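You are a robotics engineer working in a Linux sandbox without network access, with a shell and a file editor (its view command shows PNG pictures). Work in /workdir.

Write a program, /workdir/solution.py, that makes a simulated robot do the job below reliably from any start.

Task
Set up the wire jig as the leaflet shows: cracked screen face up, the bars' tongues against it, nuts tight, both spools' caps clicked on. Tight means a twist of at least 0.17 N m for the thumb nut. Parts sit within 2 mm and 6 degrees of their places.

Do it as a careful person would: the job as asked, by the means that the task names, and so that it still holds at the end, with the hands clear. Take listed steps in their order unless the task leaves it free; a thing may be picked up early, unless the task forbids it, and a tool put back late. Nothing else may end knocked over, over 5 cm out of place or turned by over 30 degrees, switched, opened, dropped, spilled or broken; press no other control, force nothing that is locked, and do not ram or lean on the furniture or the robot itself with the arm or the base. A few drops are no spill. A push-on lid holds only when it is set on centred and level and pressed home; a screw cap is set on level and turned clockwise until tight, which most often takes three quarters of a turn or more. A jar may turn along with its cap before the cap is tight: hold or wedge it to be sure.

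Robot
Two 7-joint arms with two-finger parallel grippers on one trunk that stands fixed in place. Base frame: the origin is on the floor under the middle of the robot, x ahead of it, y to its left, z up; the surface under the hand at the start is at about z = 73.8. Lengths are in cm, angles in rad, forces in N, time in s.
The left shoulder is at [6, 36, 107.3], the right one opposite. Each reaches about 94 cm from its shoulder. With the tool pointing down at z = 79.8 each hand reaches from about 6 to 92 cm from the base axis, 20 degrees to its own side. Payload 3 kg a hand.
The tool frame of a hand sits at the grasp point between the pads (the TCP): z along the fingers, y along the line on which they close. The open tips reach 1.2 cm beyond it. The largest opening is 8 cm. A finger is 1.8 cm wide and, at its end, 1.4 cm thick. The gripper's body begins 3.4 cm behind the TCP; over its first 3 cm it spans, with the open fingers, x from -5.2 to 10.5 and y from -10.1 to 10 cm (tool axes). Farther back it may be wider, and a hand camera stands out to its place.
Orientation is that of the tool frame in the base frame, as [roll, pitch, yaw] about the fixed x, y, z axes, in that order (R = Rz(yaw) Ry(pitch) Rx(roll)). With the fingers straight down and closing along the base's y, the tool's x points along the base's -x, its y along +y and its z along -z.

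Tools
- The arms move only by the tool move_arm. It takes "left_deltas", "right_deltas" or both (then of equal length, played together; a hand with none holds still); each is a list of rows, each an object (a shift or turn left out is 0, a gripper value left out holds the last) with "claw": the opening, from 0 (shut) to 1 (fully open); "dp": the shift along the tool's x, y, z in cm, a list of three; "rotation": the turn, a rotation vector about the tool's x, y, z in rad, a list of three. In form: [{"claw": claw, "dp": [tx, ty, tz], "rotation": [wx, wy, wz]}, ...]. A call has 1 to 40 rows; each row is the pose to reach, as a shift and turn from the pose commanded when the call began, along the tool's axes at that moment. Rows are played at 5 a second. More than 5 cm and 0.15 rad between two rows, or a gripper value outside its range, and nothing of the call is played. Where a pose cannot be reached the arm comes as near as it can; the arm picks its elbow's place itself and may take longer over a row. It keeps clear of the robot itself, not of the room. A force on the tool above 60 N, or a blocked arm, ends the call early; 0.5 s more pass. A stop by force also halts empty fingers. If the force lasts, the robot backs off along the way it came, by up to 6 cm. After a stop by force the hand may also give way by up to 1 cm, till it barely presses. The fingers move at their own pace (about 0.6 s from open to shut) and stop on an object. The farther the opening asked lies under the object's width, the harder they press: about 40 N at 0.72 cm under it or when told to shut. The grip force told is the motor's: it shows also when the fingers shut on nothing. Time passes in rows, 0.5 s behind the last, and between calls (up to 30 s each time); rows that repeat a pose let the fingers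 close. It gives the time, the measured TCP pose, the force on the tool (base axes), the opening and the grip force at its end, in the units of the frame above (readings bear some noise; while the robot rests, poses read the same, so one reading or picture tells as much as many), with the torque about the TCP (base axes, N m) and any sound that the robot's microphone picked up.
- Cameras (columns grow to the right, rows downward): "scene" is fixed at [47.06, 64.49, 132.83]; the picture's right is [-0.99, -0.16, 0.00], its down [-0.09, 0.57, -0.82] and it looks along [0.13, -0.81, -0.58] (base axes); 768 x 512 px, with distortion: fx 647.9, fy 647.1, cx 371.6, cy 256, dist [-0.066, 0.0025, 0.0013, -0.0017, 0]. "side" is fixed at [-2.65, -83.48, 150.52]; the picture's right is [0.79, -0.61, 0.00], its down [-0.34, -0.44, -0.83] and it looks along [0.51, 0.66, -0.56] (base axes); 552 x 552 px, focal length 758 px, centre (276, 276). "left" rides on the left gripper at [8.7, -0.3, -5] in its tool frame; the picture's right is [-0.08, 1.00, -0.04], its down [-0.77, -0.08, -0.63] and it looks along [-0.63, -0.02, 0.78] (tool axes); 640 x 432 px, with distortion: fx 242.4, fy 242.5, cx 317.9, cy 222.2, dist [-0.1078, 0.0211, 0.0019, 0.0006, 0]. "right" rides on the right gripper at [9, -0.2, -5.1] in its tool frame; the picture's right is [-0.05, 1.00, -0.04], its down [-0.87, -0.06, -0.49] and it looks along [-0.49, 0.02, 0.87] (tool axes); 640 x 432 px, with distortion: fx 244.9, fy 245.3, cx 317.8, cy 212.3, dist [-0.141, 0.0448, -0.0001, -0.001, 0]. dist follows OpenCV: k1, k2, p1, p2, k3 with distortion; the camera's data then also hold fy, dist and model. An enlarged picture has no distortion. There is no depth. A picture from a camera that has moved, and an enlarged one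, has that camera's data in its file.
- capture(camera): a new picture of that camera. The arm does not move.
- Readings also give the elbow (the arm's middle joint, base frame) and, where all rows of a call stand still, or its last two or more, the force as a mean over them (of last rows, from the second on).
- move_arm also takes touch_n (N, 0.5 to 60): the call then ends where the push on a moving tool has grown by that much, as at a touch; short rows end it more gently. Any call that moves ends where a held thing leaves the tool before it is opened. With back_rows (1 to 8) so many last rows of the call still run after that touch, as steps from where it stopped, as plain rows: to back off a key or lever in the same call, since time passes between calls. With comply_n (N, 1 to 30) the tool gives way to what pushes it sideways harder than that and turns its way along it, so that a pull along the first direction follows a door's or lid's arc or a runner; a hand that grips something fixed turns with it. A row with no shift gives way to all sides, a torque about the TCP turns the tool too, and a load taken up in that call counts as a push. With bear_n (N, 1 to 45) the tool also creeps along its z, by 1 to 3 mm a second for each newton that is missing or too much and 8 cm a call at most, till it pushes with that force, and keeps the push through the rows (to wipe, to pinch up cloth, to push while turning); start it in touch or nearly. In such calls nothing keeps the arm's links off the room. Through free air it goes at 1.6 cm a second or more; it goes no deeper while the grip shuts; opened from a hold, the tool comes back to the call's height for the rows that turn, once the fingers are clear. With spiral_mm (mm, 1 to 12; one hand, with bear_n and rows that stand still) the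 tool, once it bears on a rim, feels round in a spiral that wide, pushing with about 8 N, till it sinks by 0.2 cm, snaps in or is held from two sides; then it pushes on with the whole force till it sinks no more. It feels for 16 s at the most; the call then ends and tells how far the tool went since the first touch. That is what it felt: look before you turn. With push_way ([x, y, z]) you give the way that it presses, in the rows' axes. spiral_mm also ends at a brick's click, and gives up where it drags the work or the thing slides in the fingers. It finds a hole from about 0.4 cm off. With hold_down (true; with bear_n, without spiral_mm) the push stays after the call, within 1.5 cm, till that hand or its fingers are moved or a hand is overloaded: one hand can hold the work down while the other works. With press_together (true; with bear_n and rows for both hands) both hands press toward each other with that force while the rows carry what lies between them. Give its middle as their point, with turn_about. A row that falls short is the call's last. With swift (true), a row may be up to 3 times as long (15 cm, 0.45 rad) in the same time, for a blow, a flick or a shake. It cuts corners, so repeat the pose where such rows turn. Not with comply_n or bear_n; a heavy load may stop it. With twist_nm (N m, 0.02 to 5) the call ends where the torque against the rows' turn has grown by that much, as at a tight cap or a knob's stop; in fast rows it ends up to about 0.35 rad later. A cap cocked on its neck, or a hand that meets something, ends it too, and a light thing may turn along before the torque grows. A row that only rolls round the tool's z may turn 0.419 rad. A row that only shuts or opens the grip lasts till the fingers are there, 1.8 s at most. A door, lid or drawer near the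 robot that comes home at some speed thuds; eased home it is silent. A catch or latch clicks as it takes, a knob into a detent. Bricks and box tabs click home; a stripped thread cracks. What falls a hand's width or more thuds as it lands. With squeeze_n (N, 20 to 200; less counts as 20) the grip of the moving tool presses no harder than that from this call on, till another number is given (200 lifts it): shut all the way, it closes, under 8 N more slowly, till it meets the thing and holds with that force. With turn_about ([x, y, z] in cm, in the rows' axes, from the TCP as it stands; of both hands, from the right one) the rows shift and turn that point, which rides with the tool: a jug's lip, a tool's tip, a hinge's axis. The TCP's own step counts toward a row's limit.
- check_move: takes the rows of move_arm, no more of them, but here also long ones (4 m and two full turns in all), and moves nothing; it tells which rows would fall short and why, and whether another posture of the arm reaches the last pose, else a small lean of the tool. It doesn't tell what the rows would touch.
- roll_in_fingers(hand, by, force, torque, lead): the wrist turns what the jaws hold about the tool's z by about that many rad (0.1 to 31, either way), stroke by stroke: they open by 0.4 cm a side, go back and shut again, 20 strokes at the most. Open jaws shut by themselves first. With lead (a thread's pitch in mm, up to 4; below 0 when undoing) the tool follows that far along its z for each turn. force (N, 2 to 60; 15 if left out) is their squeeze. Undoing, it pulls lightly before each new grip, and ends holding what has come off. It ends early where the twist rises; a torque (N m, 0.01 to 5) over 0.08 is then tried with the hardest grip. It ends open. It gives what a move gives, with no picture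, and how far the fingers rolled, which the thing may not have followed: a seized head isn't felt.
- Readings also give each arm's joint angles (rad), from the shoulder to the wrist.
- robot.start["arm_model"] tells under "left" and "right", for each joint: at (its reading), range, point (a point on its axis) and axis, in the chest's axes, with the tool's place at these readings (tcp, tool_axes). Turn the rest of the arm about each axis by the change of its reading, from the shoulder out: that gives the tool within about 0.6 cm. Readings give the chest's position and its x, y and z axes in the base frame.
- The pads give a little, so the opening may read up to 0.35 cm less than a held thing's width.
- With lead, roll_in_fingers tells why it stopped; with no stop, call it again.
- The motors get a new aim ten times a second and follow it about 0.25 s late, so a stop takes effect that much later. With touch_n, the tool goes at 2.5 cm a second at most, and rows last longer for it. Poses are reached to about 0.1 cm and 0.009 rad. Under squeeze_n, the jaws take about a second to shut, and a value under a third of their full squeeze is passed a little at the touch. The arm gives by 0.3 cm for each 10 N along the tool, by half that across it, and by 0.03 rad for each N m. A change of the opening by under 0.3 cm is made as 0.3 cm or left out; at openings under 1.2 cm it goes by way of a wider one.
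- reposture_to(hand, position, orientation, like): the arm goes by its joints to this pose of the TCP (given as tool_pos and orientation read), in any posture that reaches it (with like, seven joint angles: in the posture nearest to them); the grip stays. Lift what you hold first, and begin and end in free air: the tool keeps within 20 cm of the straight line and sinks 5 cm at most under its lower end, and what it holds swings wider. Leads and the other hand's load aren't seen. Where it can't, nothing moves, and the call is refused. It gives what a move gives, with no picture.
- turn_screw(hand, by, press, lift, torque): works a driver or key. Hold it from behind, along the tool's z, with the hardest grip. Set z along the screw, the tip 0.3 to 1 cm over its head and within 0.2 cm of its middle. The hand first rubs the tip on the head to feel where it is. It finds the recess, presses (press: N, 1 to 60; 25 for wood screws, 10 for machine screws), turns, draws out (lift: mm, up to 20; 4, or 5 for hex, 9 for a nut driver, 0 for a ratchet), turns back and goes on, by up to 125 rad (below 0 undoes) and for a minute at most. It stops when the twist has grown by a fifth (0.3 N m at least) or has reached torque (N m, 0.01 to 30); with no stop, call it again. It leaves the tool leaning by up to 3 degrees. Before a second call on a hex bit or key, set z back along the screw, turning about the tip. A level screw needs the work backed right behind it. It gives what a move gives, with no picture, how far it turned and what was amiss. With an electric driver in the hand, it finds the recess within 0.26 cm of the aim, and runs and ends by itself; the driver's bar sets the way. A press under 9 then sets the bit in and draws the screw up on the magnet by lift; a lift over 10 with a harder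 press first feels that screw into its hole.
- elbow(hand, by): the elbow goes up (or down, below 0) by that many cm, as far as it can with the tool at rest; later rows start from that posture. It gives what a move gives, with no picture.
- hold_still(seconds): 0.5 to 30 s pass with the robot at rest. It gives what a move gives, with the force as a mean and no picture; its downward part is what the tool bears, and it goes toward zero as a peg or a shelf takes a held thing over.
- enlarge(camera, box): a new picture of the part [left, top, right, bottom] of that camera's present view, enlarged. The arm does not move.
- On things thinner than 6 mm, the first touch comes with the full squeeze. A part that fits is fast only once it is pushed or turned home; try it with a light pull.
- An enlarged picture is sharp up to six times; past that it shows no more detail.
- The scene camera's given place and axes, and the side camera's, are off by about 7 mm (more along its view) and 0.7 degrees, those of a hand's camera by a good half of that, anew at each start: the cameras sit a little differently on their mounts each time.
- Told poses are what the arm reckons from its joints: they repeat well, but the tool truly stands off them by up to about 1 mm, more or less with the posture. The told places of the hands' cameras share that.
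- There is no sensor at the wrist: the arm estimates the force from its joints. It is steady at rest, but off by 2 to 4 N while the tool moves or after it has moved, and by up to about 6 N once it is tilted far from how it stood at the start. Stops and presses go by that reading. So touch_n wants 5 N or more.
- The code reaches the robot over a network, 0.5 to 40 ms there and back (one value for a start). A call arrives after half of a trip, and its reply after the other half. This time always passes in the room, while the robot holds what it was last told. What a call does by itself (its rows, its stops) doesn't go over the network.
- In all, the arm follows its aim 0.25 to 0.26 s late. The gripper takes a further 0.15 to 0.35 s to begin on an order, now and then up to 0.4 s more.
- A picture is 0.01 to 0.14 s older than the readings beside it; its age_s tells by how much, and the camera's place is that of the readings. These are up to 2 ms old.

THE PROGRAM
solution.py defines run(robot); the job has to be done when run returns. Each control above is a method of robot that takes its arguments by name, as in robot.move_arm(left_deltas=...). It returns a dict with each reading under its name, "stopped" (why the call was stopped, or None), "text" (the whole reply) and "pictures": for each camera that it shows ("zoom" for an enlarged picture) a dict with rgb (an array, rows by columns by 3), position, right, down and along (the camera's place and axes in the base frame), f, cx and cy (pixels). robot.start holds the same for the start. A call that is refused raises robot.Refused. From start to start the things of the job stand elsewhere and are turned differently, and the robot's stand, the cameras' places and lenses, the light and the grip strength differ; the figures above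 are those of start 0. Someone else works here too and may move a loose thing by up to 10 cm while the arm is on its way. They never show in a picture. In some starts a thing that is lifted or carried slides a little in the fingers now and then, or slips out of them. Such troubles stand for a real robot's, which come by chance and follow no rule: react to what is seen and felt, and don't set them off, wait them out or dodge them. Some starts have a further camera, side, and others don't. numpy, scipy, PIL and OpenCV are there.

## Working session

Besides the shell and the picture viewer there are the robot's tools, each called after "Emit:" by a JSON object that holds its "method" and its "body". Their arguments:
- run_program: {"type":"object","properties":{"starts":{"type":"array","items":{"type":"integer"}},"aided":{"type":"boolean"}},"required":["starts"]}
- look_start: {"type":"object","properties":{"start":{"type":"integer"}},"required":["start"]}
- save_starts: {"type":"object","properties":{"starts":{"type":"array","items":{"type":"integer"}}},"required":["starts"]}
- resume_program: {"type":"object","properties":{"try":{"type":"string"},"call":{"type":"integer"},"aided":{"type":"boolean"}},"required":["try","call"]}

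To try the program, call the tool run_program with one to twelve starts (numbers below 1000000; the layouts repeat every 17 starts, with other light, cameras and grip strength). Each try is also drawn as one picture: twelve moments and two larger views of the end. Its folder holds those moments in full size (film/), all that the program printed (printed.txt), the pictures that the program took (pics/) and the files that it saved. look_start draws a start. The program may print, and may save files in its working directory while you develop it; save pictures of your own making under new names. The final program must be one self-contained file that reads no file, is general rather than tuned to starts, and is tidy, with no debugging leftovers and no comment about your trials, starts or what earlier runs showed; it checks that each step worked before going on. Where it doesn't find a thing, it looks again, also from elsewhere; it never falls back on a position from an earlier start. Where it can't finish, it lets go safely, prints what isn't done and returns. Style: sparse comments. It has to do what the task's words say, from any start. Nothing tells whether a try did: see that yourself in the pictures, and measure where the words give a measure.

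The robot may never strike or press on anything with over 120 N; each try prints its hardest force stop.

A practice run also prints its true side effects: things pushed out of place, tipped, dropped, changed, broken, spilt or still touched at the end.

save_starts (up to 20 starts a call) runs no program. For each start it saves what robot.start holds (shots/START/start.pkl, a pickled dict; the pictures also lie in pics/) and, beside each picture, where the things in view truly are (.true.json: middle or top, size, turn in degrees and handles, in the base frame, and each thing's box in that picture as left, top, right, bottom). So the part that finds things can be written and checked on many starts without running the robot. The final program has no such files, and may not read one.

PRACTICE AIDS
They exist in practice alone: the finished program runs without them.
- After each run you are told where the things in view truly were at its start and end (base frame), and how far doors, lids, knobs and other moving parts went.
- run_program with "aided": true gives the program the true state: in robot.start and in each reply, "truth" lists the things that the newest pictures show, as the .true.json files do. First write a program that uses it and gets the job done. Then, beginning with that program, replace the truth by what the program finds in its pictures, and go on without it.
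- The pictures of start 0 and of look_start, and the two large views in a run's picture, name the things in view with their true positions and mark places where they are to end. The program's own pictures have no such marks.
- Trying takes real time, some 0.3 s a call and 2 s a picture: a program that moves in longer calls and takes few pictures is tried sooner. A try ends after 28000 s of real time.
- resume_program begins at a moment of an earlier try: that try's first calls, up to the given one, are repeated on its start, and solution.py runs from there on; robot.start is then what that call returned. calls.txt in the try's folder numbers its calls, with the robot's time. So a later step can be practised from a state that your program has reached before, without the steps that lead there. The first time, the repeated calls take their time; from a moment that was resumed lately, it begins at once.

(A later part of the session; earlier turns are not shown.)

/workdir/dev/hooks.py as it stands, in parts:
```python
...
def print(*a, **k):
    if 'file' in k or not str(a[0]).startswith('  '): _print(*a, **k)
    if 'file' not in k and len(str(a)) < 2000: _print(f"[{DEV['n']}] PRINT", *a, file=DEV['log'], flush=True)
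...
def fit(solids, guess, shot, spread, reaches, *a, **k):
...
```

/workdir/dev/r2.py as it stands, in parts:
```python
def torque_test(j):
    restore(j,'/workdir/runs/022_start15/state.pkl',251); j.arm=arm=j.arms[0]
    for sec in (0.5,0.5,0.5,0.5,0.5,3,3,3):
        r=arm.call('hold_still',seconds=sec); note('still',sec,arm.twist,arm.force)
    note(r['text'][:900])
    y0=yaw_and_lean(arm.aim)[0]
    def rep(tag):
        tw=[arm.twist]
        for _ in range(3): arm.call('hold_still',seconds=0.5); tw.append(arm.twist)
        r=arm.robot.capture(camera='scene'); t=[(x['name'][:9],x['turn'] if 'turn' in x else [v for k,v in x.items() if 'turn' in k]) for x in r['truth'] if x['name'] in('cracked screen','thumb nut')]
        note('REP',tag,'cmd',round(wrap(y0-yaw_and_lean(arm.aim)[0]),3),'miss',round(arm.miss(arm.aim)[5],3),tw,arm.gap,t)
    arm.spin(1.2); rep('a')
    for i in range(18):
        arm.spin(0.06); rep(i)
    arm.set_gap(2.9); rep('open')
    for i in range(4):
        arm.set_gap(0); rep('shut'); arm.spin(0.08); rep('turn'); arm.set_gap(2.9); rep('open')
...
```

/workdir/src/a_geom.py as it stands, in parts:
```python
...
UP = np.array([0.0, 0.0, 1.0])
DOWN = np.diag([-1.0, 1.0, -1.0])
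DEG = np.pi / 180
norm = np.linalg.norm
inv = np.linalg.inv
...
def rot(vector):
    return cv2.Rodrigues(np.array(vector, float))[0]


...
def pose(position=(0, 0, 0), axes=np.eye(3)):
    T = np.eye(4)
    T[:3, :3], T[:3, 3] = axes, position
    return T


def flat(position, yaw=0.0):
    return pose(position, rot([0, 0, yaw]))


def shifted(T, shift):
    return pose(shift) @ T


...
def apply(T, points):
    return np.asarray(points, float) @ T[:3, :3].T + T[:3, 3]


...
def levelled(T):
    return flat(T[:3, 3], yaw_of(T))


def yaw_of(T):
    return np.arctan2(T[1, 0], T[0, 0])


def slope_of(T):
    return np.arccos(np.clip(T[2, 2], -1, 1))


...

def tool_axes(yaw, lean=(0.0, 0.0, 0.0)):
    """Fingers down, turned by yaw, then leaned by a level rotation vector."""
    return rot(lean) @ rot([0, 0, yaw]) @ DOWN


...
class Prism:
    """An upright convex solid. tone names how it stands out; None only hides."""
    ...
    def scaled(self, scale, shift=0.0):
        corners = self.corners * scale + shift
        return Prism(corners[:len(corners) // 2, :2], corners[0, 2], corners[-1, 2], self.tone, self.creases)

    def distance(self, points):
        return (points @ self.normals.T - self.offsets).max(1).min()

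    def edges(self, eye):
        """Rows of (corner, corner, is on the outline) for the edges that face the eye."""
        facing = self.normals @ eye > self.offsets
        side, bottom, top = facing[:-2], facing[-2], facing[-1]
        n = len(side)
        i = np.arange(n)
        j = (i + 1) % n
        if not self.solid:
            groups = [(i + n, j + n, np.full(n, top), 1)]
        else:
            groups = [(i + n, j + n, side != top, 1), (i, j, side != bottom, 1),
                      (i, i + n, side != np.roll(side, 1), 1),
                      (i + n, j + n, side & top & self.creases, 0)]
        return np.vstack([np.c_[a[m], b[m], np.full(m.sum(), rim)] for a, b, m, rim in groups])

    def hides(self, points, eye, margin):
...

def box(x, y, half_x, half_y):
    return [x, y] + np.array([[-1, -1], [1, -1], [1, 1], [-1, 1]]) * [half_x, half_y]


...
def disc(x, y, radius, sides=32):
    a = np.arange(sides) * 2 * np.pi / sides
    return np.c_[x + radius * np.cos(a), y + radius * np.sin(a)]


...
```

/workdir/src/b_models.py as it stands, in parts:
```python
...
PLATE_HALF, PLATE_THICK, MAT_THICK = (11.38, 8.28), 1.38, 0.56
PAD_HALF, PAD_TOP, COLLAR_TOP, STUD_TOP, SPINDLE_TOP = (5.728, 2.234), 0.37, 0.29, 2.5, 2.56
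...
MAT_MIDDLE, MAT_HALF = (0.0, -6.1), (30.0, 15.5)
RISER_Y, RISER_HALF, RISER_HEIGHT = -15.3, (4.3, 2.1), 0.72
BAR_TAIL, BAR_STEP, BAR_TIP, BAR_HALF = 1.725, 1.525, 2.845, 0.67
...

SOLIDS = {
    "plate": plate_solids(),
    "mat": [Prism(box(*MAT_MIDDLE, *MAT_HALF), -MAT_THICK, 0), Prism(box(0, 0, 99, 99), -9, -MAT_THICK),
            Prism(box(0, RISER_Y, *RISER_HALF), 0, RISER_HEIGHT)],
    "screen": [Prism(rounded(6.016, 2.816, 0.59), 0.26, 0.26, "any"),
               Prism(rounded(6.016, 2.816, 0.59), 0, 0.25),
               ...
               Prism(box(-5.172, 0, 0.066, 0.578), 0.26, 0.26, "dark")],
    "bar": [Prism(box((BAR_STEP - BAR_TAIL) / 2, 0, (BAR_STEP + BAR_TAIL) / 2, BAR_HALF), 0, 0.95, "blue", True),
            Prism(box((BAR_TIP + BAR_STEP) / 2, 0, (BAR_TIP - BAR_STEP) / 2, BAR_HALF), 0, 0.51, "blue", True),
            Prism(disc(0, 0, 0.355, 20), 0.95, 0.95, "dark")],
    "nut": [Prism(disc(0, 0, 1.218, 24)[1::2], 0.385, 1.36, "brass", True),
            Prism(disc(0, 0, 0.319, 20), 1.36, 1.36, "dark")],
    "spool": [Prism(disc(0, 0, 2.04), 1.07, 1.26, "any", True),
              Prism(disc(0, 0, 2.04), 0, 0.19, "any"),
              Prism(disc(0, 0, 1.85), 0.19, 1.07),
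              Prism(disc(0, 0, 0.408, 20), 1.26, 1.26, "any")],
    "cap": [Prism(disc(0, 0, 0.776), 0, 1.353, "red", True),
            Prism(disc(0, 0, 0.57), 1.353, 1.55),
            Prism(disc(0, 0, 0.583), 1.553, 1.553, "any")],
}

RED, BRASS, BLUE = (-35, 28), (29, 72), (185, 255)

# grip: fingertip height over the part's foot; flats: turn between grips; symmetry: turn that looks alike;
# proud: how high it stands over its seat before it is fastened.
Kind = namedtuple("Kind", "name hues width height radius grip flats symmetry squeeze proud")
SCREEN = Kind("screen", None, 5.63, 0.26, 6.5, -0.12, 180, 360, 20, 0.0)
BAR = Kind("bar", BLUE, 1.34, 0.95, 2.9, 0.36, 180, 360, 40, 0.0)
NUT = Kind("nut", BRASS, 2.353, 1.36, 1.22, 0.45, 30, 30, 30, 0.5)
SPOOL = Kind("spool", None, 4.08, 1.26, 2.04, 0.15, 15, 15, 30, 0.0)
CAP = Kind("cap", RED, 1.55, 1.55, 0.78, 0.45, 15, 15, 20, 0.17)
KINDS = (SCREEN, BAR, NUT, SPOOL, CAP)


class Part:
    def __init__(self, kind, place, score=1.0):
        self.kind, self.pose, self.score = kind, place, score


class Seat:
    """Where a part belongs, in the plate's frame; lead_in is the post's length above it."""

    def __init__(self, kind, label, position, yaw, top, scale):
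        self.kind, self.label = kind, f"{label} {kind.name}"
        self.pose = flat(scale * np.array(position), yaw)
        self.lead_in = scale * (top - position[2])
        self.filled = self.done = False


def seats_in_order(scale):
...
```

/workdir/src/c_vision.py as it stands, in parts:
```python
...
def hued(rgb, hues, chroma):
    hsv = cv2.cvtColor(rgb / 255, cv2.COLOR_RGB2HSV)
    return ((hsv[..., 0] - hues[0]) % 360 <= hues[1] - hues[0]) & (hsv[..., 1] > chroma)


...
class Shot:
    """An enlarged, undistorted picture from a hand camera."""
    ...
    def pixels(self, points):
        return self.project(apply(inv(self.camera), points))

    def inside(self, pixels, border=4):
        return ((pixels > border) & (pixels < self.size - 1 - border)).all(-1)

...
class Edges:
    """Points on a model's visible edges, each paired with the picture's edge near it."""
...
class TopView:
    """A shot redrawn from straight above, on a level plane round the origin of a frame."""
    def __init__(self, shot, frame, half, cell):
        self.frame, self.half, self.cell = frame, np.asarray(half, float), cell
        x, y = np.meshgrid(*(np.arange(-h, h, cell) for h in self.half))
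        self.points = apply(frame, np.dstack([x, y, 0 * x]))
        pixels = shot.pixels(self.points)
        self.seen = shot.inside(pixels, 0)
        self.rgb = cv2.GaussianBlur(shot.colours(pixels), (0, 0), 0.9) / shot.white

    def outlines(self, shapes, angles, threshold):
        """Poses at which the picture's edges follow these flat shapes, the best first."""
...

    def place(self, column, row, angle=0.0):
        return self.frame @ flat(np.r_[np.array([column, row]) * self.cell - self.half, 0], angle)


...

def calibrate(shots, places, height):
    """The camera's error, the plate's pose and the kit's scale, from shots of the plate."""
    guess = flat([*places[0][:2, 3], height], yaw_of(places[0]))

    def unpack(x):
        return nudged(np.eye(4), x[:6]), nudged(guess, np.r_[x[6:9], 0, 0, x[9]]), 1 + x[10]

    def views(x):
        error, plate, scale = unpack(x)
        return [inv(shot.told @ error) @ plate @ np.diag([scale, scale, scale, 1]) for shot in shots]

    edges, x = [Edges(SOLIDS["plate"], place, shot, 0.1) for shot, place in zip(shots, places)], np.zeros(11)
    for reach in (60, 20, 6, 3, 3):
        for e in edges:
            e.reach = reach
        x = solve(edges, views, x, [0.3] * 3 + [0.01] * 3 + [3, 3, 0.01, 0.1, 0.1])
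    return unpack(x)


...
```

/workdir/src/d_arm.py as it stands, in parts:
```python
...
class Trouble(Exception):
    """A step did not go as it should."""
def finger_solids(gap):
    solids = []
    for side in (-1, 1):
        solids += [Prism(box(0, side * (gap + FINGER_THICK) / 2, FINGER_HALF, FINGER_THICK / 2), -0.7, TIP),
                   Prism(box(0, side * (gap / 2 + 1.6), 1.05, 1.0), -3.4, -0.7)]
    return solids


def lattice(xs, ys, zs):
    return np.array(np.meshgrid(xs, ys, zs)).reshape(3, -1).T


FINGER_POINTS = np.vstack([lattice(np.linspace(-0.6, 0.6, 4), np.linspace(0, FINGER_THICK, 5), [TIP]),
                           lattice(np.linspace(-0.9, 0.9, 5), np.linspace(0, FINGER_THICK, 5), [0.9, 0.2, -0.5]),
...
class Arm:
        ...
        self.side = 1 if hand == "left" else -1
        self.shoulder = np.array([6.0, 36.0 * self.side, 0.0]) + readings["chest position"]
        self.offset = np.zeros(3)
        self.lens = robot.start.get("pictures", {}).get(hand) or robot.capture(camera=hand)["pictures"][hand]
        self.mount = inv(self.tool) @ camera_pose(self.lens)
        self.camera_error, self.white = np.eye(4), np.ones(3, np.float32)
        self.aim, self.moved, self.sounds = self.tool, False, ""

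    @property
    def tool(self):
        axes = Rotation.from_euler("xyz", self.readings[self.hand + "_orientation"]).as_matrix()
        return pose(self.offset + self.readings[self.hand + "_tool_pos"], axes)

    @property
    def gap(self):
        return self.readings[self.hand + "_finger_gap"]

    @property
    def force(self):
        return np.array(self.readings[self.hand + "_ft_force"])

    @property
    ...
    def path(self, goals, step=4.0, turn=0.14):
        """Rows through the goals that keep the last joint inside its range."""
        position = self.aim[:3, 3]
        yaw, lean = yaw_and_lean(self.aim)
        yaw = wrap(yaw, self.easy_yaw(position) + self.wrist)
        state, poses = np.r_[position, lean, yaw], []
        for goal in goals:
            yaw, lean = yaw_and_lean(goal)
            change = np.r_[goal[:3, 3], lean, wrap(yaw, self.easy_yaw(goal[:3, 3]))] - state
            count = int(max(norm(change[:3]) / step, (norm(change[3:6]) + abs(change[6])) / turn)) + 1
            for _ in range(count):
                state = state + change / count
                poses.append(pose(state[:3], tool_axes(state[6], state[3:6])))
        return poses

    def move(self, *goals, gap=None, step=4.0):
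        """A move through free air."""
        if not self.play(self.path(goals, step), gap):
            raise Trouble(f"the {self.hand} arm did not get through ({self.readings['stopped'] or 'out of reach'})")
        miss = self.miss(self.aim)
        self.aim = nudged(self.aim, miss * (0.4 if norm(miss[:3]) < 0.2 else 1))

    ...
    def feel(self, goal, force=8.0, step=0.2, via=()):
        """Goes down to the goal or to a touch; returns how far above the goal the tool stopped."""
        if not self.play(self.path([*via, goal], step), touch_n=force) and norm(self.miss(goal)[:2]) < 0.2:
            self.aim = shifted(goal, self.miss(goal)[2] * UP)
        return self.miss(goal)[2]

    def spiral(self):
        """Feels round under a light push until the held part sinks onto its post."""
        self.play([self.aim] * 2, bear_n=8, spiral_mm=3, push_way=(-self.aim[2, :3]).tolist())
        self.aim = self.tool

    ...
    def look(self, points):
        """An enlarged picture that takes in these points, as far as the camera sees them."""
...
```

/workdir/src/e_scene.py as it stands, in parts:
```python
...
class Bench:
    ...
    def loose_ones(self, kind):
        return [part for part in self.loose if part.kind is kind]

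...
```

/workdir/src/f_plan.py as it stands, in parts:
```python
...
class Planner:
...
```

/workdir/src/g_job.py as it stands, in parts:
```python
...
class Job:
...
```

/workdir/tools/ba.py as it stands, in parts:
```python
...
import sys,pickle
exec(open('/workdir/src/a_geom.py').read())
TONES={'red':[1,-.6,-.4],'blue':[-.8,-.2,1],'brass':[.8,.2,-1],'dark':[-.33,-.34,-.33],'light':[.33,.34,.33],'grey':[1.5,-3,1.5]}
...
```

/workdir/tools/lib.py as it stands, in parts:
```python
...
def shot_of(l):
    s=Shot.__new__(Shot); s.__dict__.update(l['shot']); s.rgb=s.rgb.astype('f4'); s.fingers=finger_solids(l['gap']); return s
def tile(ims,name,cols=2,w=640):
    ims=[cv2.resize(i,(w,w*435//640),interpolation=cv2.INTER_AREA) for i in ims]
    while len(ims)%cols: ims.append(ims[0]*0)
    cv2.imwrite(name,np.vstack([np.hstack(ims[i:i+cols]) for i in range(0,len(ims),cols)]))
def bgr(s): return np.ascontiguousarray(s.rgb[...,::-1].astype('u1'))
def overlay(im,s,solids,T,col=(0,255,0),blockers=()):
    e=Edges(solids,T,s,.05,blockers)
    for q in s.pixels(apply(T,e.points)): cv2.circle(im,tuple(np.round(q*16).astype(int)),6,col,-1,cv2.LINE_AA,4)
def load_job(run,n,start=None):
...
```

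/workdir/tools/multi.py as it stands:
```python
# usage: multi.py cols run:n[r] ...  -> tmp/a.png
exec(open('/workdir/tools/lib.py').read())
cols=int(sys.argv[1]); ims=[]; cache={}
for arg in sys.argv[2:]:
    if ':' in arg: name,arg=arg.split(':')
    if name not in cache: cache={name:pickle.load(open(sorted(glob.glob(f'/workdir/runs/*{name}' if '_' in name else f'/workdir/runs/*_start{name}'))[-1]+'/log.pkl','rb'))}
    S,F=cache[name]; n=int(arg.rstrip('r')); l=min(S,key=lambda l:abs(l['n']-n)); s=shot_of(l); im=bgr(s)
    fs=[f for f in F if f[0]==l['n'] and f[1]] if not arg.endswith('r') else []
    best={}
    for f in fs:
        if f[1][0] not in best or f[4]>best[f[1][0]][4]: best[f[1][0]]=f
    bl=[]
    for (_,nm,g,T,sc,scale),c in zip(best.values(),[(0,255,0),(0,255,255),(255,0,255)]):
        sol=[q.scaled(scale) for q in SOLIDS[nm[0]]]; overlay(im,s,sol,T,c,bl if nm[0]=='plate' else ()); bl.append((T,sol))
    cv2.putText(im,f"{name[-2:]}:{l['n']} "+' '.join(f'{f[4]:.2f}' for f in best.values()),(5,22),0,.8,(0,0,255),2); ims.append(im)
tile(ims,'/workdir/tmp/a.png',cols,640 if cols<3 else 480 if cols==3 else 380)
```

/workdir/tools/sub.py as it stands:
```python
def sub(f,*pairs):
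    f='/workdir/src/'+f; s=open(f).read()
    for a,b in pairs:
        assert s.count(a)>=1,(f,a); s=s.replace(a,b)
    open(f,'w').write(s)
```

```bash
cd /workdir; grep -E "still|REP" runs/023_start15/dev.txt | sed "s/('cracked s', //; s/('thumb nut', //g; s/)//g" | cut -c1-150; grep -E "LOOK|low|SURV|lay_down/feel" runs/024_start0/dev.txt | cut -c1-400;  python tools/multi.py 4 024_start0:$(grep LOOK runs/024_start0/dev.txt | sed 's/\].*/r/; s/\[//' | tr '\n' ' ')
```

```text
[254] still 0.5 0.06 [ 4.  -0.9 -1.1]
[255] still 0.5 0.05 [ 4.  -1.  -1.1]
[256] still 0.5 0.06 [ 4.2 -1.  -1. ]
[257] still 0.5 0.07 [ 4.2 -1.  -1.1]
[258] still 0.5 0.06 [ 4.1 -0.9 -1.1]
[259] still 3 0.07 [ 4.  -1.  -1.2]
[260] still 3 0.06 [ 4.  -1.  -1.1]
[261] still 3 0.07 [ 4.  -1.  -1.1]
[266] REP a cmd 1.2 miss -0.002 [0.2, -0.01, -0.03, -0.05] 2.3 [[], [], [], [], []]
[271] REP 0 cmd 1.26 miss -0.001 [0.22, -0.13, -0.19, 0.0] 2.3 [[], [], [], [], []]
[276] REP 1 cmd 1.32 miss -0.005 [0.11, -0.03, 0.01, -0.27] 2.29 [[], [], [], [], []]
[281] REP 2 cmd 1.38 miss -0.006 [0.1, -0.27, -0.1, 0.1] 2.27 [[], [], [], [], []]
[286] REP 3 cmd 1.44 miss -0.006 [0.22, 0.23, 0.01, -0.08] 2.24 [[], [], [], [], []]
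[291] REP 4 cmd 1.5 miss -0.007 [0.01, -0.23, -0.14, 0.01] 2.21 [[], [], [], [], []]
[296] REP 5 cmd 1.56 miss -0.006 [0.04, -0.13, 0.06, -0.23] 2.16 [[], [], [], [], []]
[301] REP 6 cmd 1.62 miss 0.002 [0.31, 0.13, 0.04, 0.03] 2.14 [[], [], [], [], []]
[306] REP 7 cmd 1.68 miss 0.0 [0.28, 0.12, 0.02, -0.1] 2.14 [[], [], [], [], []]
[311] REP 8 cmd 1.74 miss 0.004 [0.19, 0.11, -0.13, -0.1] 2.14 [[], [], [], [], []]
[316] REP 9 cmd 1.8 miss 0.004 [0.3, 0.23, 0.15, 0.11] 2.16 [[], [], [], [], []]
[321] REP 10 cmd 1.86 miss 0.001 [0.52, 0.41, 0.31, 0.27] 2.16 [[], [], [], [], []]
[326] REP 11 cmd 1.92 miss 0.003 [0.37, 0.19, 0.23, 0.09] 2.16 [[], [], [], [], []]
[331] REP 12 cmd 1.98 miss 0.007 [0.03, 0.12, 0.2, 0.0] 2.16 [[], [], [], [], []]
[336] REP 13 cmd 2.04 miss -0.001 [0.24, 0.06, -0.01, 0.15] 2.16 [[], [], [], [], []]
[341] REP 14 cmd 2.1 miss 0.003 [0.09, -0.11, 0.03, 0.07] 2.16 [[], [], [], [], []]
[346] REP 15 cmd 2.16 miss 0.004 [0.49, 0.12, 0.07, 0.12] 2.16 [[], [], [], [], []]
[351] REP 16 cmd 2.22 miss 0.004 [0.42, 0.21, 0.09, 0.14] 2.18 [[], [], [], [], []]
[356] REP 17 cmd 2.28 miss 0.004 [0.43, 0.25, 0.3, 0.21] 2.19 [[], [], [], [], []]
[361] REP open cmd 2.28 miss -0.005 [-0.12, -0.11, -0.09, -0.08] 2.9 [[], [], [], [], []]
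[366] REP shut cmd 2.28 miss 0.002 [0.17, 0.3, 0.16, 0.09] 2.19 [[], [], [], [], []]
[371] REP turn cmd 2.36 miss 0.003 [0.31, 0.24, 0.08, 0.15] 2.22 [[], [], [], [], []]
[376] REP open cmd 2.36 miss -0.006 [-0.18, -0.17, -0.18, -0.19] 2.93 [[], [], [], [], []]
[381] REP shut cmd 2.36 miss 0.001 [-0.09, 0.01, 0.16, 0.02] 2.22 [[], [], [], [], []]
[386] REP turn cmd 2.44 miss 0.003 [0.42, 0.34, 0.23, 0.18] 2.27 [[], [], [], [], []]
[391] REP open cmd 2.44 miss -0.006 [-0.09, -0.06, -0.09, -0.06] 2.86 [[], [], [], [], []]
[396] REP shut cmd 2.44 miss -0.001 [-0.07, 0.18, 0.06, 0.08] 2.27 [[], [], [], [], []]
[401] REP turn cmd 2.52 miss 0.003 [0.33, 0.15, 0.2, 0.25] 2.29 [[], [], [], [], []]
[406] REP open cmd 2.52 miss -0.006 [0.0, 0.01, 0.01, 0.0] 2.9 [[], [], [], [], []]
[411] REP shut cmd 2.52 miss -0.005 [0.05, 0.15, 0.16, 0.07] 2.29 [[], [], [], [], []]
[416] REP turn cmd 2.6 miss 0.001 [0.46, 0.26, 0.34, 0.19] 2.3 [[], [], [], [], []]
[421] REP open cmd 2.6 miss -0.008 [0.2, 0.21, 0.19, 0.2] 2.9 [[], [], [], [], []]
[62] low 0.3625210213422463
[64] lay_down/feel L8 touch_n=6 t 113.9 [50.06, -9.49, 76.14] F [0.9, -1.8, 2.4] T -0.07 g 4.51 39.6 J 0.2 0.8 0.5 -1.0 stopped in row 8 (left hand): touch
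[69] LOOK bar
[72] LOOK bar
[75] LOOK bar
[83] low 0.723501999813962
[85] lay_down/feel R8 touch_n=6 t 152.1 [52.79, 8.96, 76.4] F [0.2, -0.6, 5.2] T 0.09 g 2.24 27.3 J -0.0 1.0 0.7 -0.4 
[90] LOOK nut
[93] LOOK nut
[96] LOOK nut
[102] low 0.5800479723812515
[104] lay_down/feel R8 touch_n=6 t 183.2 [48.88, -14.83, 76.27] F [0.4, -0.4, 3.1] T 0.01 g 1.5 18.9 J -0.3 0.6 0.6 -0.7 stopped in row 8 (right hand): touch
[109] LOOK cap
[112] LOOK cap
[115] LOOK cap
[121] low 1.5933180557099575
[123] lay_down/feel R8 touch_n=6 t 214.4 [53.68, 14.79, 77.25] F [0.5, 1.3, 2.7] T 0.0 g 3.87 27.2 J 0.2 1.0 0.6 -0.7 stopped in row 8 (right hand): touch
[128] LOOK spool
[131] LOOK spool
[134] LOOK spool
[148] SURVEY 1.0053 10 bar[74.2, 13.6, 74.4]1.00 bar[81.8, 13.0, 74.3]1.00 bar[64.5, 20.0, 74.3]1.00 cap[48.4, -20.6, 74.4]1.00 nut[74.0, -21.6, 74.4]1.00 nut[69.5, -28.0, 74.4]1.00 nut[60.7, -30.1, 74.4]1.00 screen[54.1, 0.6, 75.1]1.00 spool[58.0, -15.6, 74.4]1.00 spool[53.7, 16.0, 76.1]1.00
```

View /workdir/tmp/a.png

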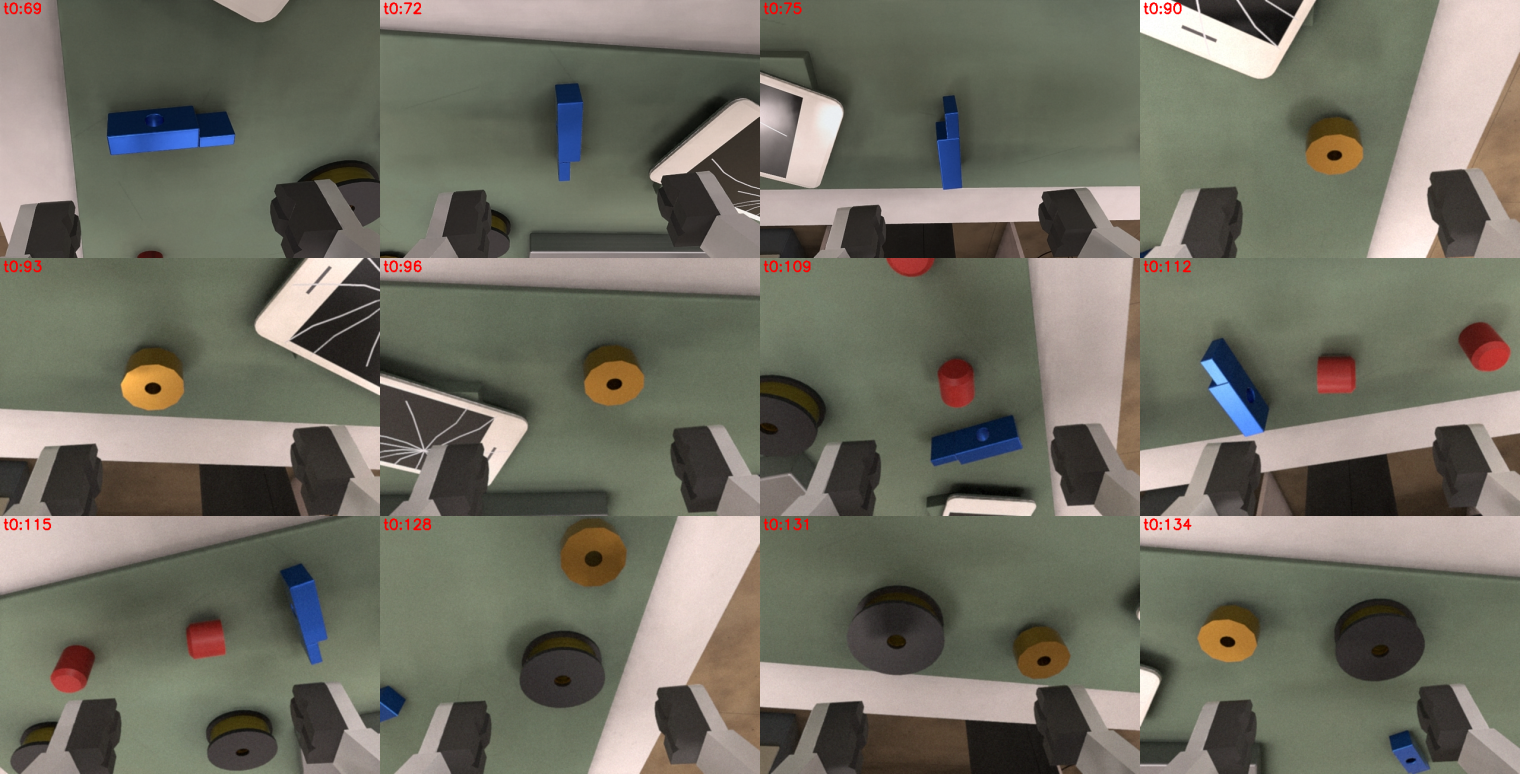

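```bash
cd /workdir && cat > tmp/u.py <<'E'
exec(open('tools/lib.py').read())
ims=[]
j=load_job('024_start0',109)
for n,(x,y) in ((109,(330,208)),(115,(122,255))):
    im=bgr(shot_of(j.shots[n])); k=im.shape[1]/640; x,y=int(x*k),int(y*k); ims.append(cv2.resize(im[y-55:y+55,x-81:x+81],(640,435),interpolation=cv2.INTER_CUBIC))
j=load_job('022_start11',436); b=j.bench; s=shot_of(j.shots[437]); p=b.loose_ones(NUT)[0]
best=[]
for r in (.48,.52,.56,.6):
  for h in (0.385,):
    sol=[q.scaled(b.scale) for q in SOLIDS['nut'][:1]+[Prism(disc(0,0,r,20),0,h,'brass',True)]]
    res=max((fit(sol,levelled(p.pose)@pose([0,0,1.36],rot([np.pi,0,0]))@flat((0,0,0),t*DEG),s,(.5,.5,.3,.05,.05,.2),(.4,.4,.2,.1,.06)) for t in (0,10,20)),key=lambda r:r[1])
    print(r,h,res[1],res[0][:3,3]); best.append((res[1],res[0],sol))
_,T,sol=max(best,key=lambda b:b[0]); im=bgr(s); overlay(im,s,sol+[Prism(disc(0,0,.319,20),-.01,0,'any',True)],T); x,y=s.pixels(apply(T,[0,0,.7])).astype(int); ims.append(cv2.resize(im[y-80:y+80,x-118:x+118],(640,435),interpolation=cv2.INTER_CUBIC))
tile(ims,'tmp/a.png',3,480)
E
python tmp/u.py
```

```text
0.48 0.385 0.6721237893916864 [75.497 -2.742 76.39 ]
0.52 0.385 0.6393517975872062 [75.5   -2.741 76.386]
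0.56 0.385 0.7104260136115517 [75.494 -2.744 76.391]
0.6 0.385 0.7055553481810622 [75.498 -2.743 76.399]
```

View /workdir/tmp/a.png

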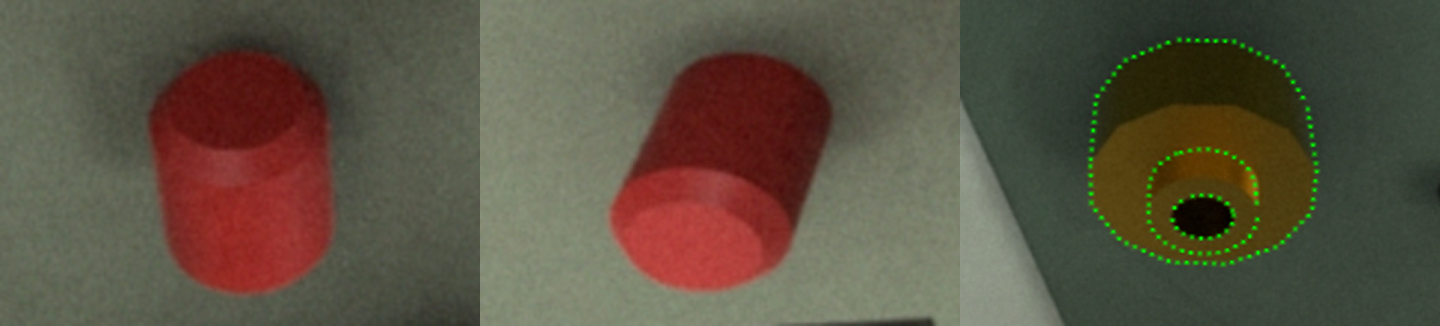

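```bash
cd /workdir && mkdir -p old/v2 && cp src/*.py old/v2/ && python - <<'E'
exec(open('tools/sub.py').read())
sub('a_geom.py',
('groups = [(i + n, j + n, np.full(n, top), 1)]','groups = [(i, j, i < n, 1)]'),
('(i + n, j + n, side & top & self.creases, 0)]','(i + n, j + n, side & top & self.creases, 0), (i, j, side & bottom & self.creases, 0)]'),
('''def tool_axes(yaw, lean=(0.0, 0.0, 0.0)):
    """Fingers down, turned by yaw, then leaned by a level rotation vector."""
    return rot(lean) @ rot([0, 0, yaw]) @ DOWN
''','''def tool_axes(yaw, pitch=0.0):
    """Fingers down, turned by yaw and pitched about the line on which they close."""
    return rot([0, 0, yaw]) @ DOWN @ rot([0, pitch, 0])
'''),
('''def box(x''','''def lattice(xs, ys, zs):
    return np.array(np.meshgrid(xs, ys, zs)).reshape(3, -1).T


def box(x'''))
sub('d_arm.py',('''def lattice(xs, ys, zs):
    return np.array(np.meshgrid(xs, ys, zs)).reshape(3, -1).T


''',''),('tool_axes(state[6], state[3:6])','rot(state[3:6]) @ tool_axes(state[6])'),
('''    @property
    def force(self):''','''    @property
    def grips_something(self):
        return self.gap > 0.4 and self.readings[self.hand + "_gripper_force"] > 5

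    @property
    def force(self):'''),
('''    def spiral(self):''','''    def straddle(self, goal, gap):
        """Lowers the open fingers round a thing; the force reading may stop that once for nothing."""
        self.move(shifted(goal, 2 * UP), gap=gap)
        if all(self.feel(goal, 8, 0.4) > 0.25 for _ in range(2)):
            raise Trouble("the fingers met something on their way down")

    def spiral(self):'''))
s=open('src/b_models.py').read()
a=s.index('    "bar": ['); b=s.index('class Seat')
s=s[:a]+'''    "bar": [Prism(box((BAR_STEP - BAR_TAIL) / 2, 0, (BAR_STEP + BAR_TAIL) / 2, BAR_HALF), 0, 0.95, "blue", True),
            Prism(box((BAR_TIP + BAR_STEP) / 2, 0, (BAR_TIP - BAR_STEP) / 2, BAR_HALF), 0, 0.51, "blue", True),
            *bore(0.355, 0, 0.95)],
    "nut": [Prism(disc(0, 0, 1.218, 24)[1::2], 0.385, 1.36, "brass", True),
            Prism(disc(0, 0, 0.56, 20), 0, 0.385, "any", True),
            *bore(0.319, 0, 1.36)],
    "spool": [Prism(disc(0, 0, 2.04), 1.07, 1.26, "any", True),
              Prism(disc(0, 0, 2.04), 0, 0.19, "any"),
              Prism(disc(0, 0, 1.85), 0.19, 1.07),
              *bore(0.408, 0, 1.26, tone="any")],
    "cap": [Prism(disc(0, 0, 0.776), 0, 1.353, "red", True),
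            Prism(disc(0, 0, 0.57), 1.353, 1.55),
            Prism(disc(0, 0, 0.583), 1.553, 1.553, "any"),
            *bore(0.38, 0)],
}

RED, BRASS, BLUE = (-35, 28), (29, 72), (185, 255)

# waist: height at which it is gripped; bite: how far the fingertips go below that; flats: turn between grips;
# symmetry: turn that looks alike; proud: how high it may stand over its seat before it is fastened.
Kind = namedtuple("Kind", "name hues width height radius waist bite flats symmetry squeeze proud")
SCREEN = Kind("screen", None, 5.63, 0.26, 6.5, 0.13, 0.25, 180, 360, 20, 0.0)
BAR = Kind("bar", BLUE, 1.34, 0.95, 2.9, 0.475, 0.115, 180, 360, 40, 0.0)
NUT = Kind("nut", BRASS, 2.353, 1.36, 1.22, 0.85, 0.4, 30, 30, 30, 0.8)
SPOOL = Kind("spool", BRASS, 4.08, 1.26, 2.04, 0.63, 0.48, 15, 15, 30, 0.0)
CAP = Kind("cap", RED, 1.55, 1.55, 0.78, 0.75, 0.3, 15, 15, 20, 0.17)
KINDS = (SCREEN, BAR, NUT, SPOOL, CAP)
SURE = 0.6


class Part:
    """score is the share of its edges that were seen; below SURE it is only a hint of where to look."""

    def __init__(self, kind, place, score=1.0):
        self.kind, self.pose, self.score = kind, place, score

    @property
    def middle(self):
        return apply(self.pose, middle_of(self.kind))


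def middle_of(kind):
    return np.array([(BAR_TIP - BAR_TAIL) / 2 * (kind is BAR), 0, kind.height / 2])


def best_of(parts):
    return max(parts, key=lambda part: part.score)


'''+s[b:]
s=s.replace('''SOLIDS = {''','''def bore(radius, *heights, tone="dark"):
    return [Prism(disc(0, 0, radius, 20), z, z, tone) for z in heights]


SOLIDS = {''')
open('src/b_models.py','w').write(s)
sub('c_vision.py',
('''    def place(self, column''','''    def blobs(self, hues, known):
        """Poses of the patches of this colour that the known things do not explain, the largest first."""
        mask = self.seen & hued(self.rgb, hues, 0.35)
        for place, solids in known:
            to_local = inv(place)
            for solid in solids:
                mask[mask] = ~solid.hides(apply(to_local, self.points[mask] - 0.3 * (self.eye - self.points[mask])),
                                          apply(to_local, self.eye), 0.1)
        mask = cv2.morphologyEx(mask.astype(np.uint8), cv2.MORPH_OPEN, np.ones((5, 5)))
        contours = cv2.findContours(mask, cv2.RETR_EXTERNAL, cv2.CHAIN_APPROX_NONE)[0]
        boxes = [cv2.minAreaRect(c) for c in sorted(contours, key=cv2.contourArea, reverse=True)
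                 if 0.8 < cv2.contourArea(c) * self.cell ** 2 < 25]
        return [self.place(*middle, angle * DEG + np.pi / 2 * (sides[0] < sides[1])) for middle, sides, angle in boxes]

    def place(self, column'''),
('self.frame, self.half, self.cell = frame, np.asarray(half, float), cell','self.frame, self.half, self.cell, self.eye = frame, np.asarray(half, float), cell, shot.camera[:3, 3]'),
('''    def inside(self''','''    def at_height(self, point, height):
        """The point of that height on the same line of sight."""
        eye = self.camera[:3, 3]
        return eye + (point - eye) * (height - eye[2]) / (point[2] - eye[2])

    def inside(self'''),
('''def calibrate(shots, places, height):
    """The camera's error, the plate's pose and the kit's scale, from shots of the plate."""''','''def calibrate(shots, places, height, known_scale=None):
    """The camera's error, the plate's pose and the kit's scale, from shots of the plate."""'''),
('1 + x[10]','(known_scale or 1) + x[10]'),
('[0.3] * 3 + [0.01] * 3 + [3, 3, 0.01, 0.1, 0.1]','[1, 1, 2, 0.02, 0.02, 0.02, 3, 3, 0.001, 0.1, 1e-5 if known_scale else 0.1]'))
E
cat > src/e_scene.py <<'E'


# ---------------------------------------------------------------- what is known of the bench

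# Shifts and turns under which an upright part looks much the same from above.
LOOK_ALIKES = {SCREEN: [(0, 0), (0, 180)], NUT: [(0, 0), (0, 15)],
               BAR: [(x, turn) for x in (-1.2, 0, 1.2) for turn in (0, 180)]}

# Rolls, pitches and yaws from which the fit of a tumbled part is begun.
TUMBLES = {SCREEN: (range(-30, 31, 15), (-15, 0, 15), (0, 180)),
           BAR: (range(0, 360, 45), (-25, 0, 25), (0, 180)),
           NUT: (range(30, 181, 30), 0, range(0, 360, 45)),
           SPOOL: (range(25, 91, 30), 0, range(0, 360, 45)),
           CAP: (range(30, 181, 30), 0, range(0, 360, 45))}


class Bench:
    """The plate, the seats and the loose parts, as last seen."""

    def __init__(self, plate, scale):
        self.plate, self.level, self.scale = plate, plate[2, 3], scale
        self.mat = shifted(plate, -PLATE_THICK * scale * UP)
        self.solids = {name: [s.scaled(scale) for s in solids] for name, solids in SOLIDS.items()}
        self.seats, self.loose = seats_in_order(scale), []

    def place_of(self, seat):
        return self.plate @ seat.pose

    def wanted(self, kind):
        return sum(s.kind is kind and not s.filled for s in self.seats)

    def loose_ones(self, kind, least_score=SURE):
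        return [part for part in self.loose if part.kind is kind and part.score >= least_score]

    def parts(self, *but):
        seated = [Part(s.kind, self.place_of(s)) for s in self.seats if s.filled and s not in but]
        return seated + [part for part in self.loose if part.score >= SURE and part not in but]

    def shapes(self, parts):
        return [(part.pose, self.solids[part.kind.name]) for part in parts]

    def things(self, *but):
        return [(self.plate, self.solids["plate"]), *self.shapes(self.parts(*but))]

    def hull(self, kind):
        return np.vstack([s.corners for s in self.solids[kind.name]])

    def corners(self, kind, place, margin):
        return apply(place, lattice(*np.c_[self.hull(kind).min(0) - margin, self.hull(kind).max(0) + margin]))

    def same(self, part, other):
        solids = [s for s in self.solids[part.kind.name] if s.solid]
        middles = apply(inv(other.pose) @ part.pose, [s.corners.mean(0) for s in solids])
        middles[:, 2] += (solids[0].corners[:, 2].mean() - middles[:, 2]).clip(-2, 2)
        return part.kind is other.kind and min(s.distance(middles) for s in solids) < 0.2

    def levels(self, position, margin):
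        """The heights of what a part near this position may be lying on."""
        def over(frame, middle, half, margin):
            return (np.abs(apply(inv(frame), position)[:2] / self.scale - middle) < np.add(half, margin)).all()

        on_plate, on_mat = (self.plate, (0, 0), PLATE_HALF), (self.mat, MAT_MIDDLE, MAT_HALF)
        options = [(0, over(*on_mat, margin) and not over(*on_plate, -margin)),
                   (-MAT_THICK, not over(*on_mat, -margin)),
                   (RISER_HEIGHT, over(self.mat, (0, RISER_Y), RISER_HALF, margin)),
                   (PLATE_THICK, over(*on_plate, margin)),
                   (PLATE_THICK + PAD_TOP + SCREEN.height * self.seats[0].filled,
                    over(self.plate, (0, 0), PAD_HALF, margin + 0.6))]
        return [self.mat[2, 3] + self.scale * level for level, possible in options if possible]

    # ---- the plate and its seats

    def locate_plate(self, shot, held=()):
        """Renews the plate's pose, which may have shifted a little or turned along with a nut."""
        spools = [s for s in self.seats if s.kind is SPOOL and s.done]
        solids = self.solids["plate"] + [s.scaled(1, seat.pose[:3, 3]) for seat in spools for s in self.solids["spool"]]
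        blockers, pivot = self.shapes([*self.parts(*spools), *held]), shot.tool[:3, 3]
        last = shifted(self.plate, (self.level - self.plate[2, 3]) * UP)
        guesses = [shifted(last, shift) for shift in lattice([0, -0.3, 0.3], [0, -0.3, 0.3], 0)]
        guesses += [flat(pivot, -turn * DEG) @ shifted(last, -pivot) for turn in (2, 4, 7, 10)]
        best, best_score = None, 0.45
        for guess in guesses:
            plate, score = fit(solids, guess, shot, (0.3, 0.3, 0.08, 0.002, 0.002, 0.02),
                               (0.3, 0.15, 0.08, 0.06, 0.06), blockers)
            if score > best_score:
                best, best_score = plate, score
            if best_score > 0.7:
                break
        if best is None:
            raise Trouble("the plate is no longer where it lay")
        self.plate = levelled(best)

    def measure_seated(self, shot, seat):
        """The part that best fits the shot at this seat, fastened or not."""
        kind = seat.kind
        play = 0.3 if kind is SCREEN else 0.05
        spread = (play, play, 0.2, 0.03, 0.03, 0.1 if kind.symmetry > 15 else 1e-3)
        guesses = [self.place_of(seat) @ flat((0, 0, height), turn * DEG)
                   for height in set(np.linspace(0, kind.proud, 4)) for turn in ((0, 10, 20) if kind is NUT else [0])]
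        return best_of(self.measure(shot, kind, guess, self.things(seat, *self.loose), spread) for guess in guesses)

    def is_seated(self, part, seat):
        kind, off = seat.kind, inv(self.place_of(seat)) @ part.pose
        askew = max(slope_of(off), abs(yaw_of(off)) * (kind.symmetry == 360)) / DEG
        shift, turn = (0.3, 12) if kind.proud else (0.12 if kind is SCREEN else 0.18, 4.5)
        return bool(part.kind is kind and part.score > 0.45 and norm(off[:2, 3]) < shift and askew < turn
                    and -0.25 < off[2, 3] < kind.proud + 0.16)

    # ---- loose parts

    def has_colour(self, shot, kind, place):
        def colours(points):
            return shot.colours(shot.pixels(apply(place, points))[None]) / shot.white

        if kind is SCREEN:
            bezel, display = (colours(self.scale * lattice([-x, x], [-1.5, 1.5], kind.height)) for x in (5.2, 3.8))
            return bezel.mean() > max(70, display.mean() - 5)
        corners = self.solids[kind.name][0].corners
        rgb = colours(0.6 * corners + 0.4 * corners.mean(0))
        if kind is SPOOL:
            grey = ~hued(rgb, (0, 360), 0.3) | hued(rgb, BRASS, 0) & (slope_of(place) > 0.3)
            return grey.mean() > 0.7 and np.median(rgb) < 170
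        glare = (rgb * shot.white)[..., :2].min(-1) > 245
        return (hued(rgb, kind.hues, 0.25) | glare & (kind is NUT)).mean() > 0.5

    def measure(self, shot, kind, guess, blockers, spread=None):
        """The part near the guess, fitted to the shot; without a spread it is taken to stand on a face."""
        if spread is None:
            tilt = 0.12 if len(self.levels(guess[:3, 3], 0.6 * kind.radius)) > 1 else 0.02
            spread = (0.5, 0.5, 0.04 + tilt, tilt, tilt, 0.2 if kind.symmetry > 15 else 1e-3)
        part = Part(kind, *fit(self.solids[kind.name], guess, shot, spread, (0.4, 0.4, 0.2, 0.1, 0.06), blockers))
        sunken = part.middle[2] - kind.height / 2 < max(self.levels(part.middle, 0.3)) - 0.4
        part.score = (part.score - 0.1 * sunken) * self.has_colour(shot, kind, part.pose)
        return part

    def faces(self, shot, kind, area, half):
        """Where the shot shows something like the part's top face."""
        height = kind.height * self.scale
        shapes = [s.face for s in self.solids[kind.name] if s.tone and s.corners[-1, 2] > height - 0.25]
        angles = {SCREEN: np.arange(0, 180, 3), BAR: np.arange(0, 360, 10)}.get(kind, np.zeros(1)) * DEG
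        top = TopView(shot, shifted(area, (height + RISER_HEIGHT * (kind is SCREEN)) * UP),
                      np.add(half, kind.radius), 0.2 if kind is SCREEN else 0.1)
        spots = [s for s in top.outlines(shapes, angles, 0.15 if kind is SCREEN else 0.25)
                 if self.has_colour(shot, kind, shifted(s, -height * UP))]
        return spots[:3 if kind is SCREEN else 8]

    def stains(self, shot, kind, area, half, but=None):
        """Where the shot shows the part's colour and no known thing accounts for it."""
        if not kind.hues:
            return []
        known = self.shapes(part for part in self.parts(but) if part.kind.hues == kind.hues)
        known += [(self.plate, [s for s in self.solids["plate"] if s.tone == "red" and self.wanted(SCREEN)])]
        return TopView(shot, shifted(area, 0.7 * UP), np.add(half, kind.radius), 0.1).blobs(kind.hues, known)

    def upright_poses(self, shot, kind, spot):
        height = kind.height * self.scale
        for level in self.levels(spot[:3, 3], 1.0):
            place = flat(shot.at_height(spot[:3, 3], level + height) - height * UP, yaw_of(spot))
            yield from (place @ flat((x, 0, 0), turn * DEG) for x, turn in LOOK_ALIKES.get(kind, [(0, 0)]))

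    def tumbled_poses(self, shot, kind, spot, angles):
        middle = shot.at_height(spot[:3, 3], max(self.levels(spot[:3, 3], 0.5)) + 0.9)
        for axes in Rotation.from_euler("xyz", lattice(*angles), degrees=True).as_matrix():
            yield flat(middle, yaw_of(spot)) @ pose(-axes @ middle_of(kind), axes)

    def scan(self, views):
        """Renews the loose parts from shots, each with the area of the mat's plane that it shows."""
        self.loose, found = [], []
        for kind in filter(self.wanted, KINDS):
            for shot, area, half in views:
                parts = [self.measure(shot, kind, guess, self.things()[:1])
                         for spot in self.faces(shot, kind, area, half)
                         for guess in self.upright_poses(shot, kind, spot)]
                found += [p for p in parts if shot.inside(shot.pixels(self.corners(kind, p.pose, 0)), -15).all()]
        self.admit(part for part in found if part.score > 0.5)
        hints = [Part(kind, next(self.tumbled_poses(shot, kind, spot, (0, 0, 0))), 0.45)
                 for kind in KINDS if len(self.loose_ones(kind)) < self.wanted(kind)
                 for shot, area, half in views for spot in self.stains(shot, kind, area, half)]
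        self.admit(part for part in found + hints if part.score > 0.15)

    def admit(self, parts):
        for part in sorted(parts, key=lambda p: -p.score):
            spare = len(self.loose_ones(part.kind, 0)) - self.wanted(part.kind)
            if len(self.loose_ones(part.kind)) < self.wanted(part.kind) and spare < 3:
                if not any(self.same(part, other) for other in self.parts() + self.loose):
                    self.loose.append(part)

    def examine(self, shot, part, doubt):
        """The part as a near shot shows it, upright or tumbled, within doubt of where it was thought to be."""
        kind, blockers = part.kind, self.things(part)
        area, half = flat([*part.middle[:2], self.mat[2, 3]]), (doubt, doubt)
        faces = self.faces(shot, kind, area, half)
        guesses = [part.pose, *(guess for spot in faces for guess in self.upright_poses(shot, kind, spot))]
        standing = [self.measure(shot, kind, guess, blockers) for guess in guesses]
        spots = self.stains(shot, kind, area, half, part)[:2] + faces[:2 * (kind in (SCREEN, SPOOL))]
        guesses = [part.pose, *(guess for spot in spots for guess in self.tumbled_poses(shot, kind, spot, TUMBLES[kind]))]
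        for _ in range(2):
            tumbled = [self.measure(shot, kind, guess, blockers, (1, 1, 1, 0.4, 0.4, 0.4)) for guess in guesses]
            guesses = [p.pose for p in sorted(tumbled, key=lambda p: -p.score)[:6]]
        seen = standing + [Part(kind, p.pose, p.score - 0.06) for p in tumbled]
        return best_of([Part(kind, part.pose, 0.0)]
                       + [p for p in seen if norm((p.middle - part.middle)[:2]) < doubt + 1
                          and not any(self.same(p, other) for other in self.parts(part))])
E
cat > tools/lib.py <<'E'
import glob,pickle,sys,time,re
for f in sorted(glob.glob('/workdir/src/[a-w]_*.py')): exec(compile(open(f).read(),f,'exec'))
def shot_of(l):
    s=Shot.__new__(Shot); s.__dict__.update(l['shot']); s.rgb=s.rgb.astype('f4'); s.fingers=finger_solids(l['gap']); return s
def tile(ims,name,cols=2,w=640):
    ims=[cv2.resize(i,(w,w*435//640),interpolation=cv2.INTER_AREA) for i in ims]
    while len(ims)%cols: ims.append(ims[0]*0)
    cv2.imwrite(name,np.vstack([np.hstack(ims[i:i+cols]) for i in range(0,len(ims),cols)]))
def bgr(s): return np.ascontiguousarray(s.rgb[...,::-1].astype('u1'))
def overlay(im,s,solids,T,col=(0,255,0),blockers=()):
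    e=Edges(solids,T,s,.05,blockers)
    for q in s.pixels(apply(T,e.points)): cv2.circle(im,tuple(np.round(q*16).astype(int)),6,col,-1,cv2.LINE_AA,4)
_C={}
def load_job(run,n,start=None):
    run=glob.glob(f'/workdir/runs/*{run}')[0]
    if run not in _C:
        _C.clear(); _C[run]=(pickle.load(open(run+'/state.pkl','rb')),{l['n']:l for l in pickle.load(open(run+'/log.pkl','rb'))[0]})
    st,shots=_C[run]; s=st[max(k for k in st if k<=n)]
    r=type('R',(),dict(start=pickle.load(open('/workdir/shots/0/start.pkl','rb'))))(); j=Job(r); K={k.name:k for k in KINDS}
    b=j.bench=Bench(s['plate'],s['scale']); b.mat=s['mat']; b.level=b.mat[2,3]+PLATE_THICK*b.scale; j.planner=Planner(b,j.arms)
    for seat,f in zip(b.seats,s['seats']): seat.filled,seat.done=f
    b.loose=[Part(K[k],*p) for k,*p in s['loose']]; j.held=s['held'] and Part(K[s['held'][0]],s['held'][1])
    for a,d in zip(j.arms,s['arms']): a.__dict__.update(d)
    j.shots=shots
    return j
np.set_printoptions(suppress=True,linewidth=200,precision=3)
E
cat > tmp/t1.py <<'E'
exec(open('tools/lib.py').read())
ims=[]
cases=[('024_start0',n,k,p) for ns,k,p in (((69,72,75),BAR,(50,-9.8)),((109,112,115),CAP,(49.3,-14.4))) for n in ns]+[('022_start4',97,SCREEN,None),('022_start4',125,SCREEN,None),('022_start11',405,NUT,None),('022_start11',437,NUT,None),('022_start15',336,NUT,(77,-2)),('022_start15',364,NUT,(77,-2))]
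for run,n,kind,p in cases:
    j=load_job(run,n-1); b=j.bench; s=shot_of(j.shots[n]); L=b.loose_ones(kind,0)
    part=min(L,key=lambda q:norm(q.middle[:2]-(p or s.tool[:2,3])))
    if p: part.pose=flat([p[0]+1,p[1]-1,b.mat[2,3]],1.0)
    t=time.time(); q=b.examine(s,part,3); im=bgr(s); overlay(im,s,b.solids[kind.name],q.pose)
    print(run,n,kind.name,round(q.score,2),q.middle.round(2),'slope',round(slope_of(q.pose)/DEG),'z',q.pose[:3,2].round(2),round(time.time()-t,1),'s')
    cv2.putText(im,f'{n} {q.score:.2f}',(5,22),0,.8,(0,0,255),2); ims.append(im)
tile(ims,'tmp/a.png',4,380)
E
python tmp/t1.py
```

```text
024_start0 69 bar 0.78 [50.05 -9.9  74.92] slope 89 z [0.   1.   0.02] 3.1 s
024_start0 72 bar 0.8 [50.11 -9.75 74.95] slope 86 z [0.02 1.   0.07] 3.3 s
024_start0 75 bar 0.88 [49.98 -9.83 74.98] slope 90 z [ 0.02  1.   -0.  ] 2.9 s
024_start0 109 cap 0.82 [ 49.26 -14.38  75.16] slope 87 z [-0.3  -0.95  0.05] 2.1 s
024_start0 112 cap 0.77 [ 49.33 -14.4   75.18] slope 87 z [-0.3  -0.95  0.06] 2.0 s
024_start0 115 cap 0.75 [ 49.24 -14.32  75.2 ] slope 87 z [-0.3  -0.95  0.05] 2.0 s
022_start4 97 screen 0.08 [56.89 -5.03 77.48] slope 10 z [-0.13 -0.11  0.98] 6.4 s
022_start4 125 screen 0.41 [61.27 -6.46 75.57] slope 10 z [ 0.04 -0.18  0.98] 6.9 s
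022_start11 405 nut 0.78 [77.95 -3.3  75.31] slope 0 z [ 0. -0.  1.] 2.6 s
022_start11 437 nut 0.71 [75.5  -2.75 75.33] slope 0 z [ 0. -0.  1.] 2.6 s
022_start15 336 nut 0.81 [77.02 -2.02 75.17] slope 9 z [-0.08  0.13  0.99] 2.7 s
022_start15 364 nut 0.89 [77.   -2.02 75.18] slope 9 z [-0.08  0.13  0.99] 2.7 s
```

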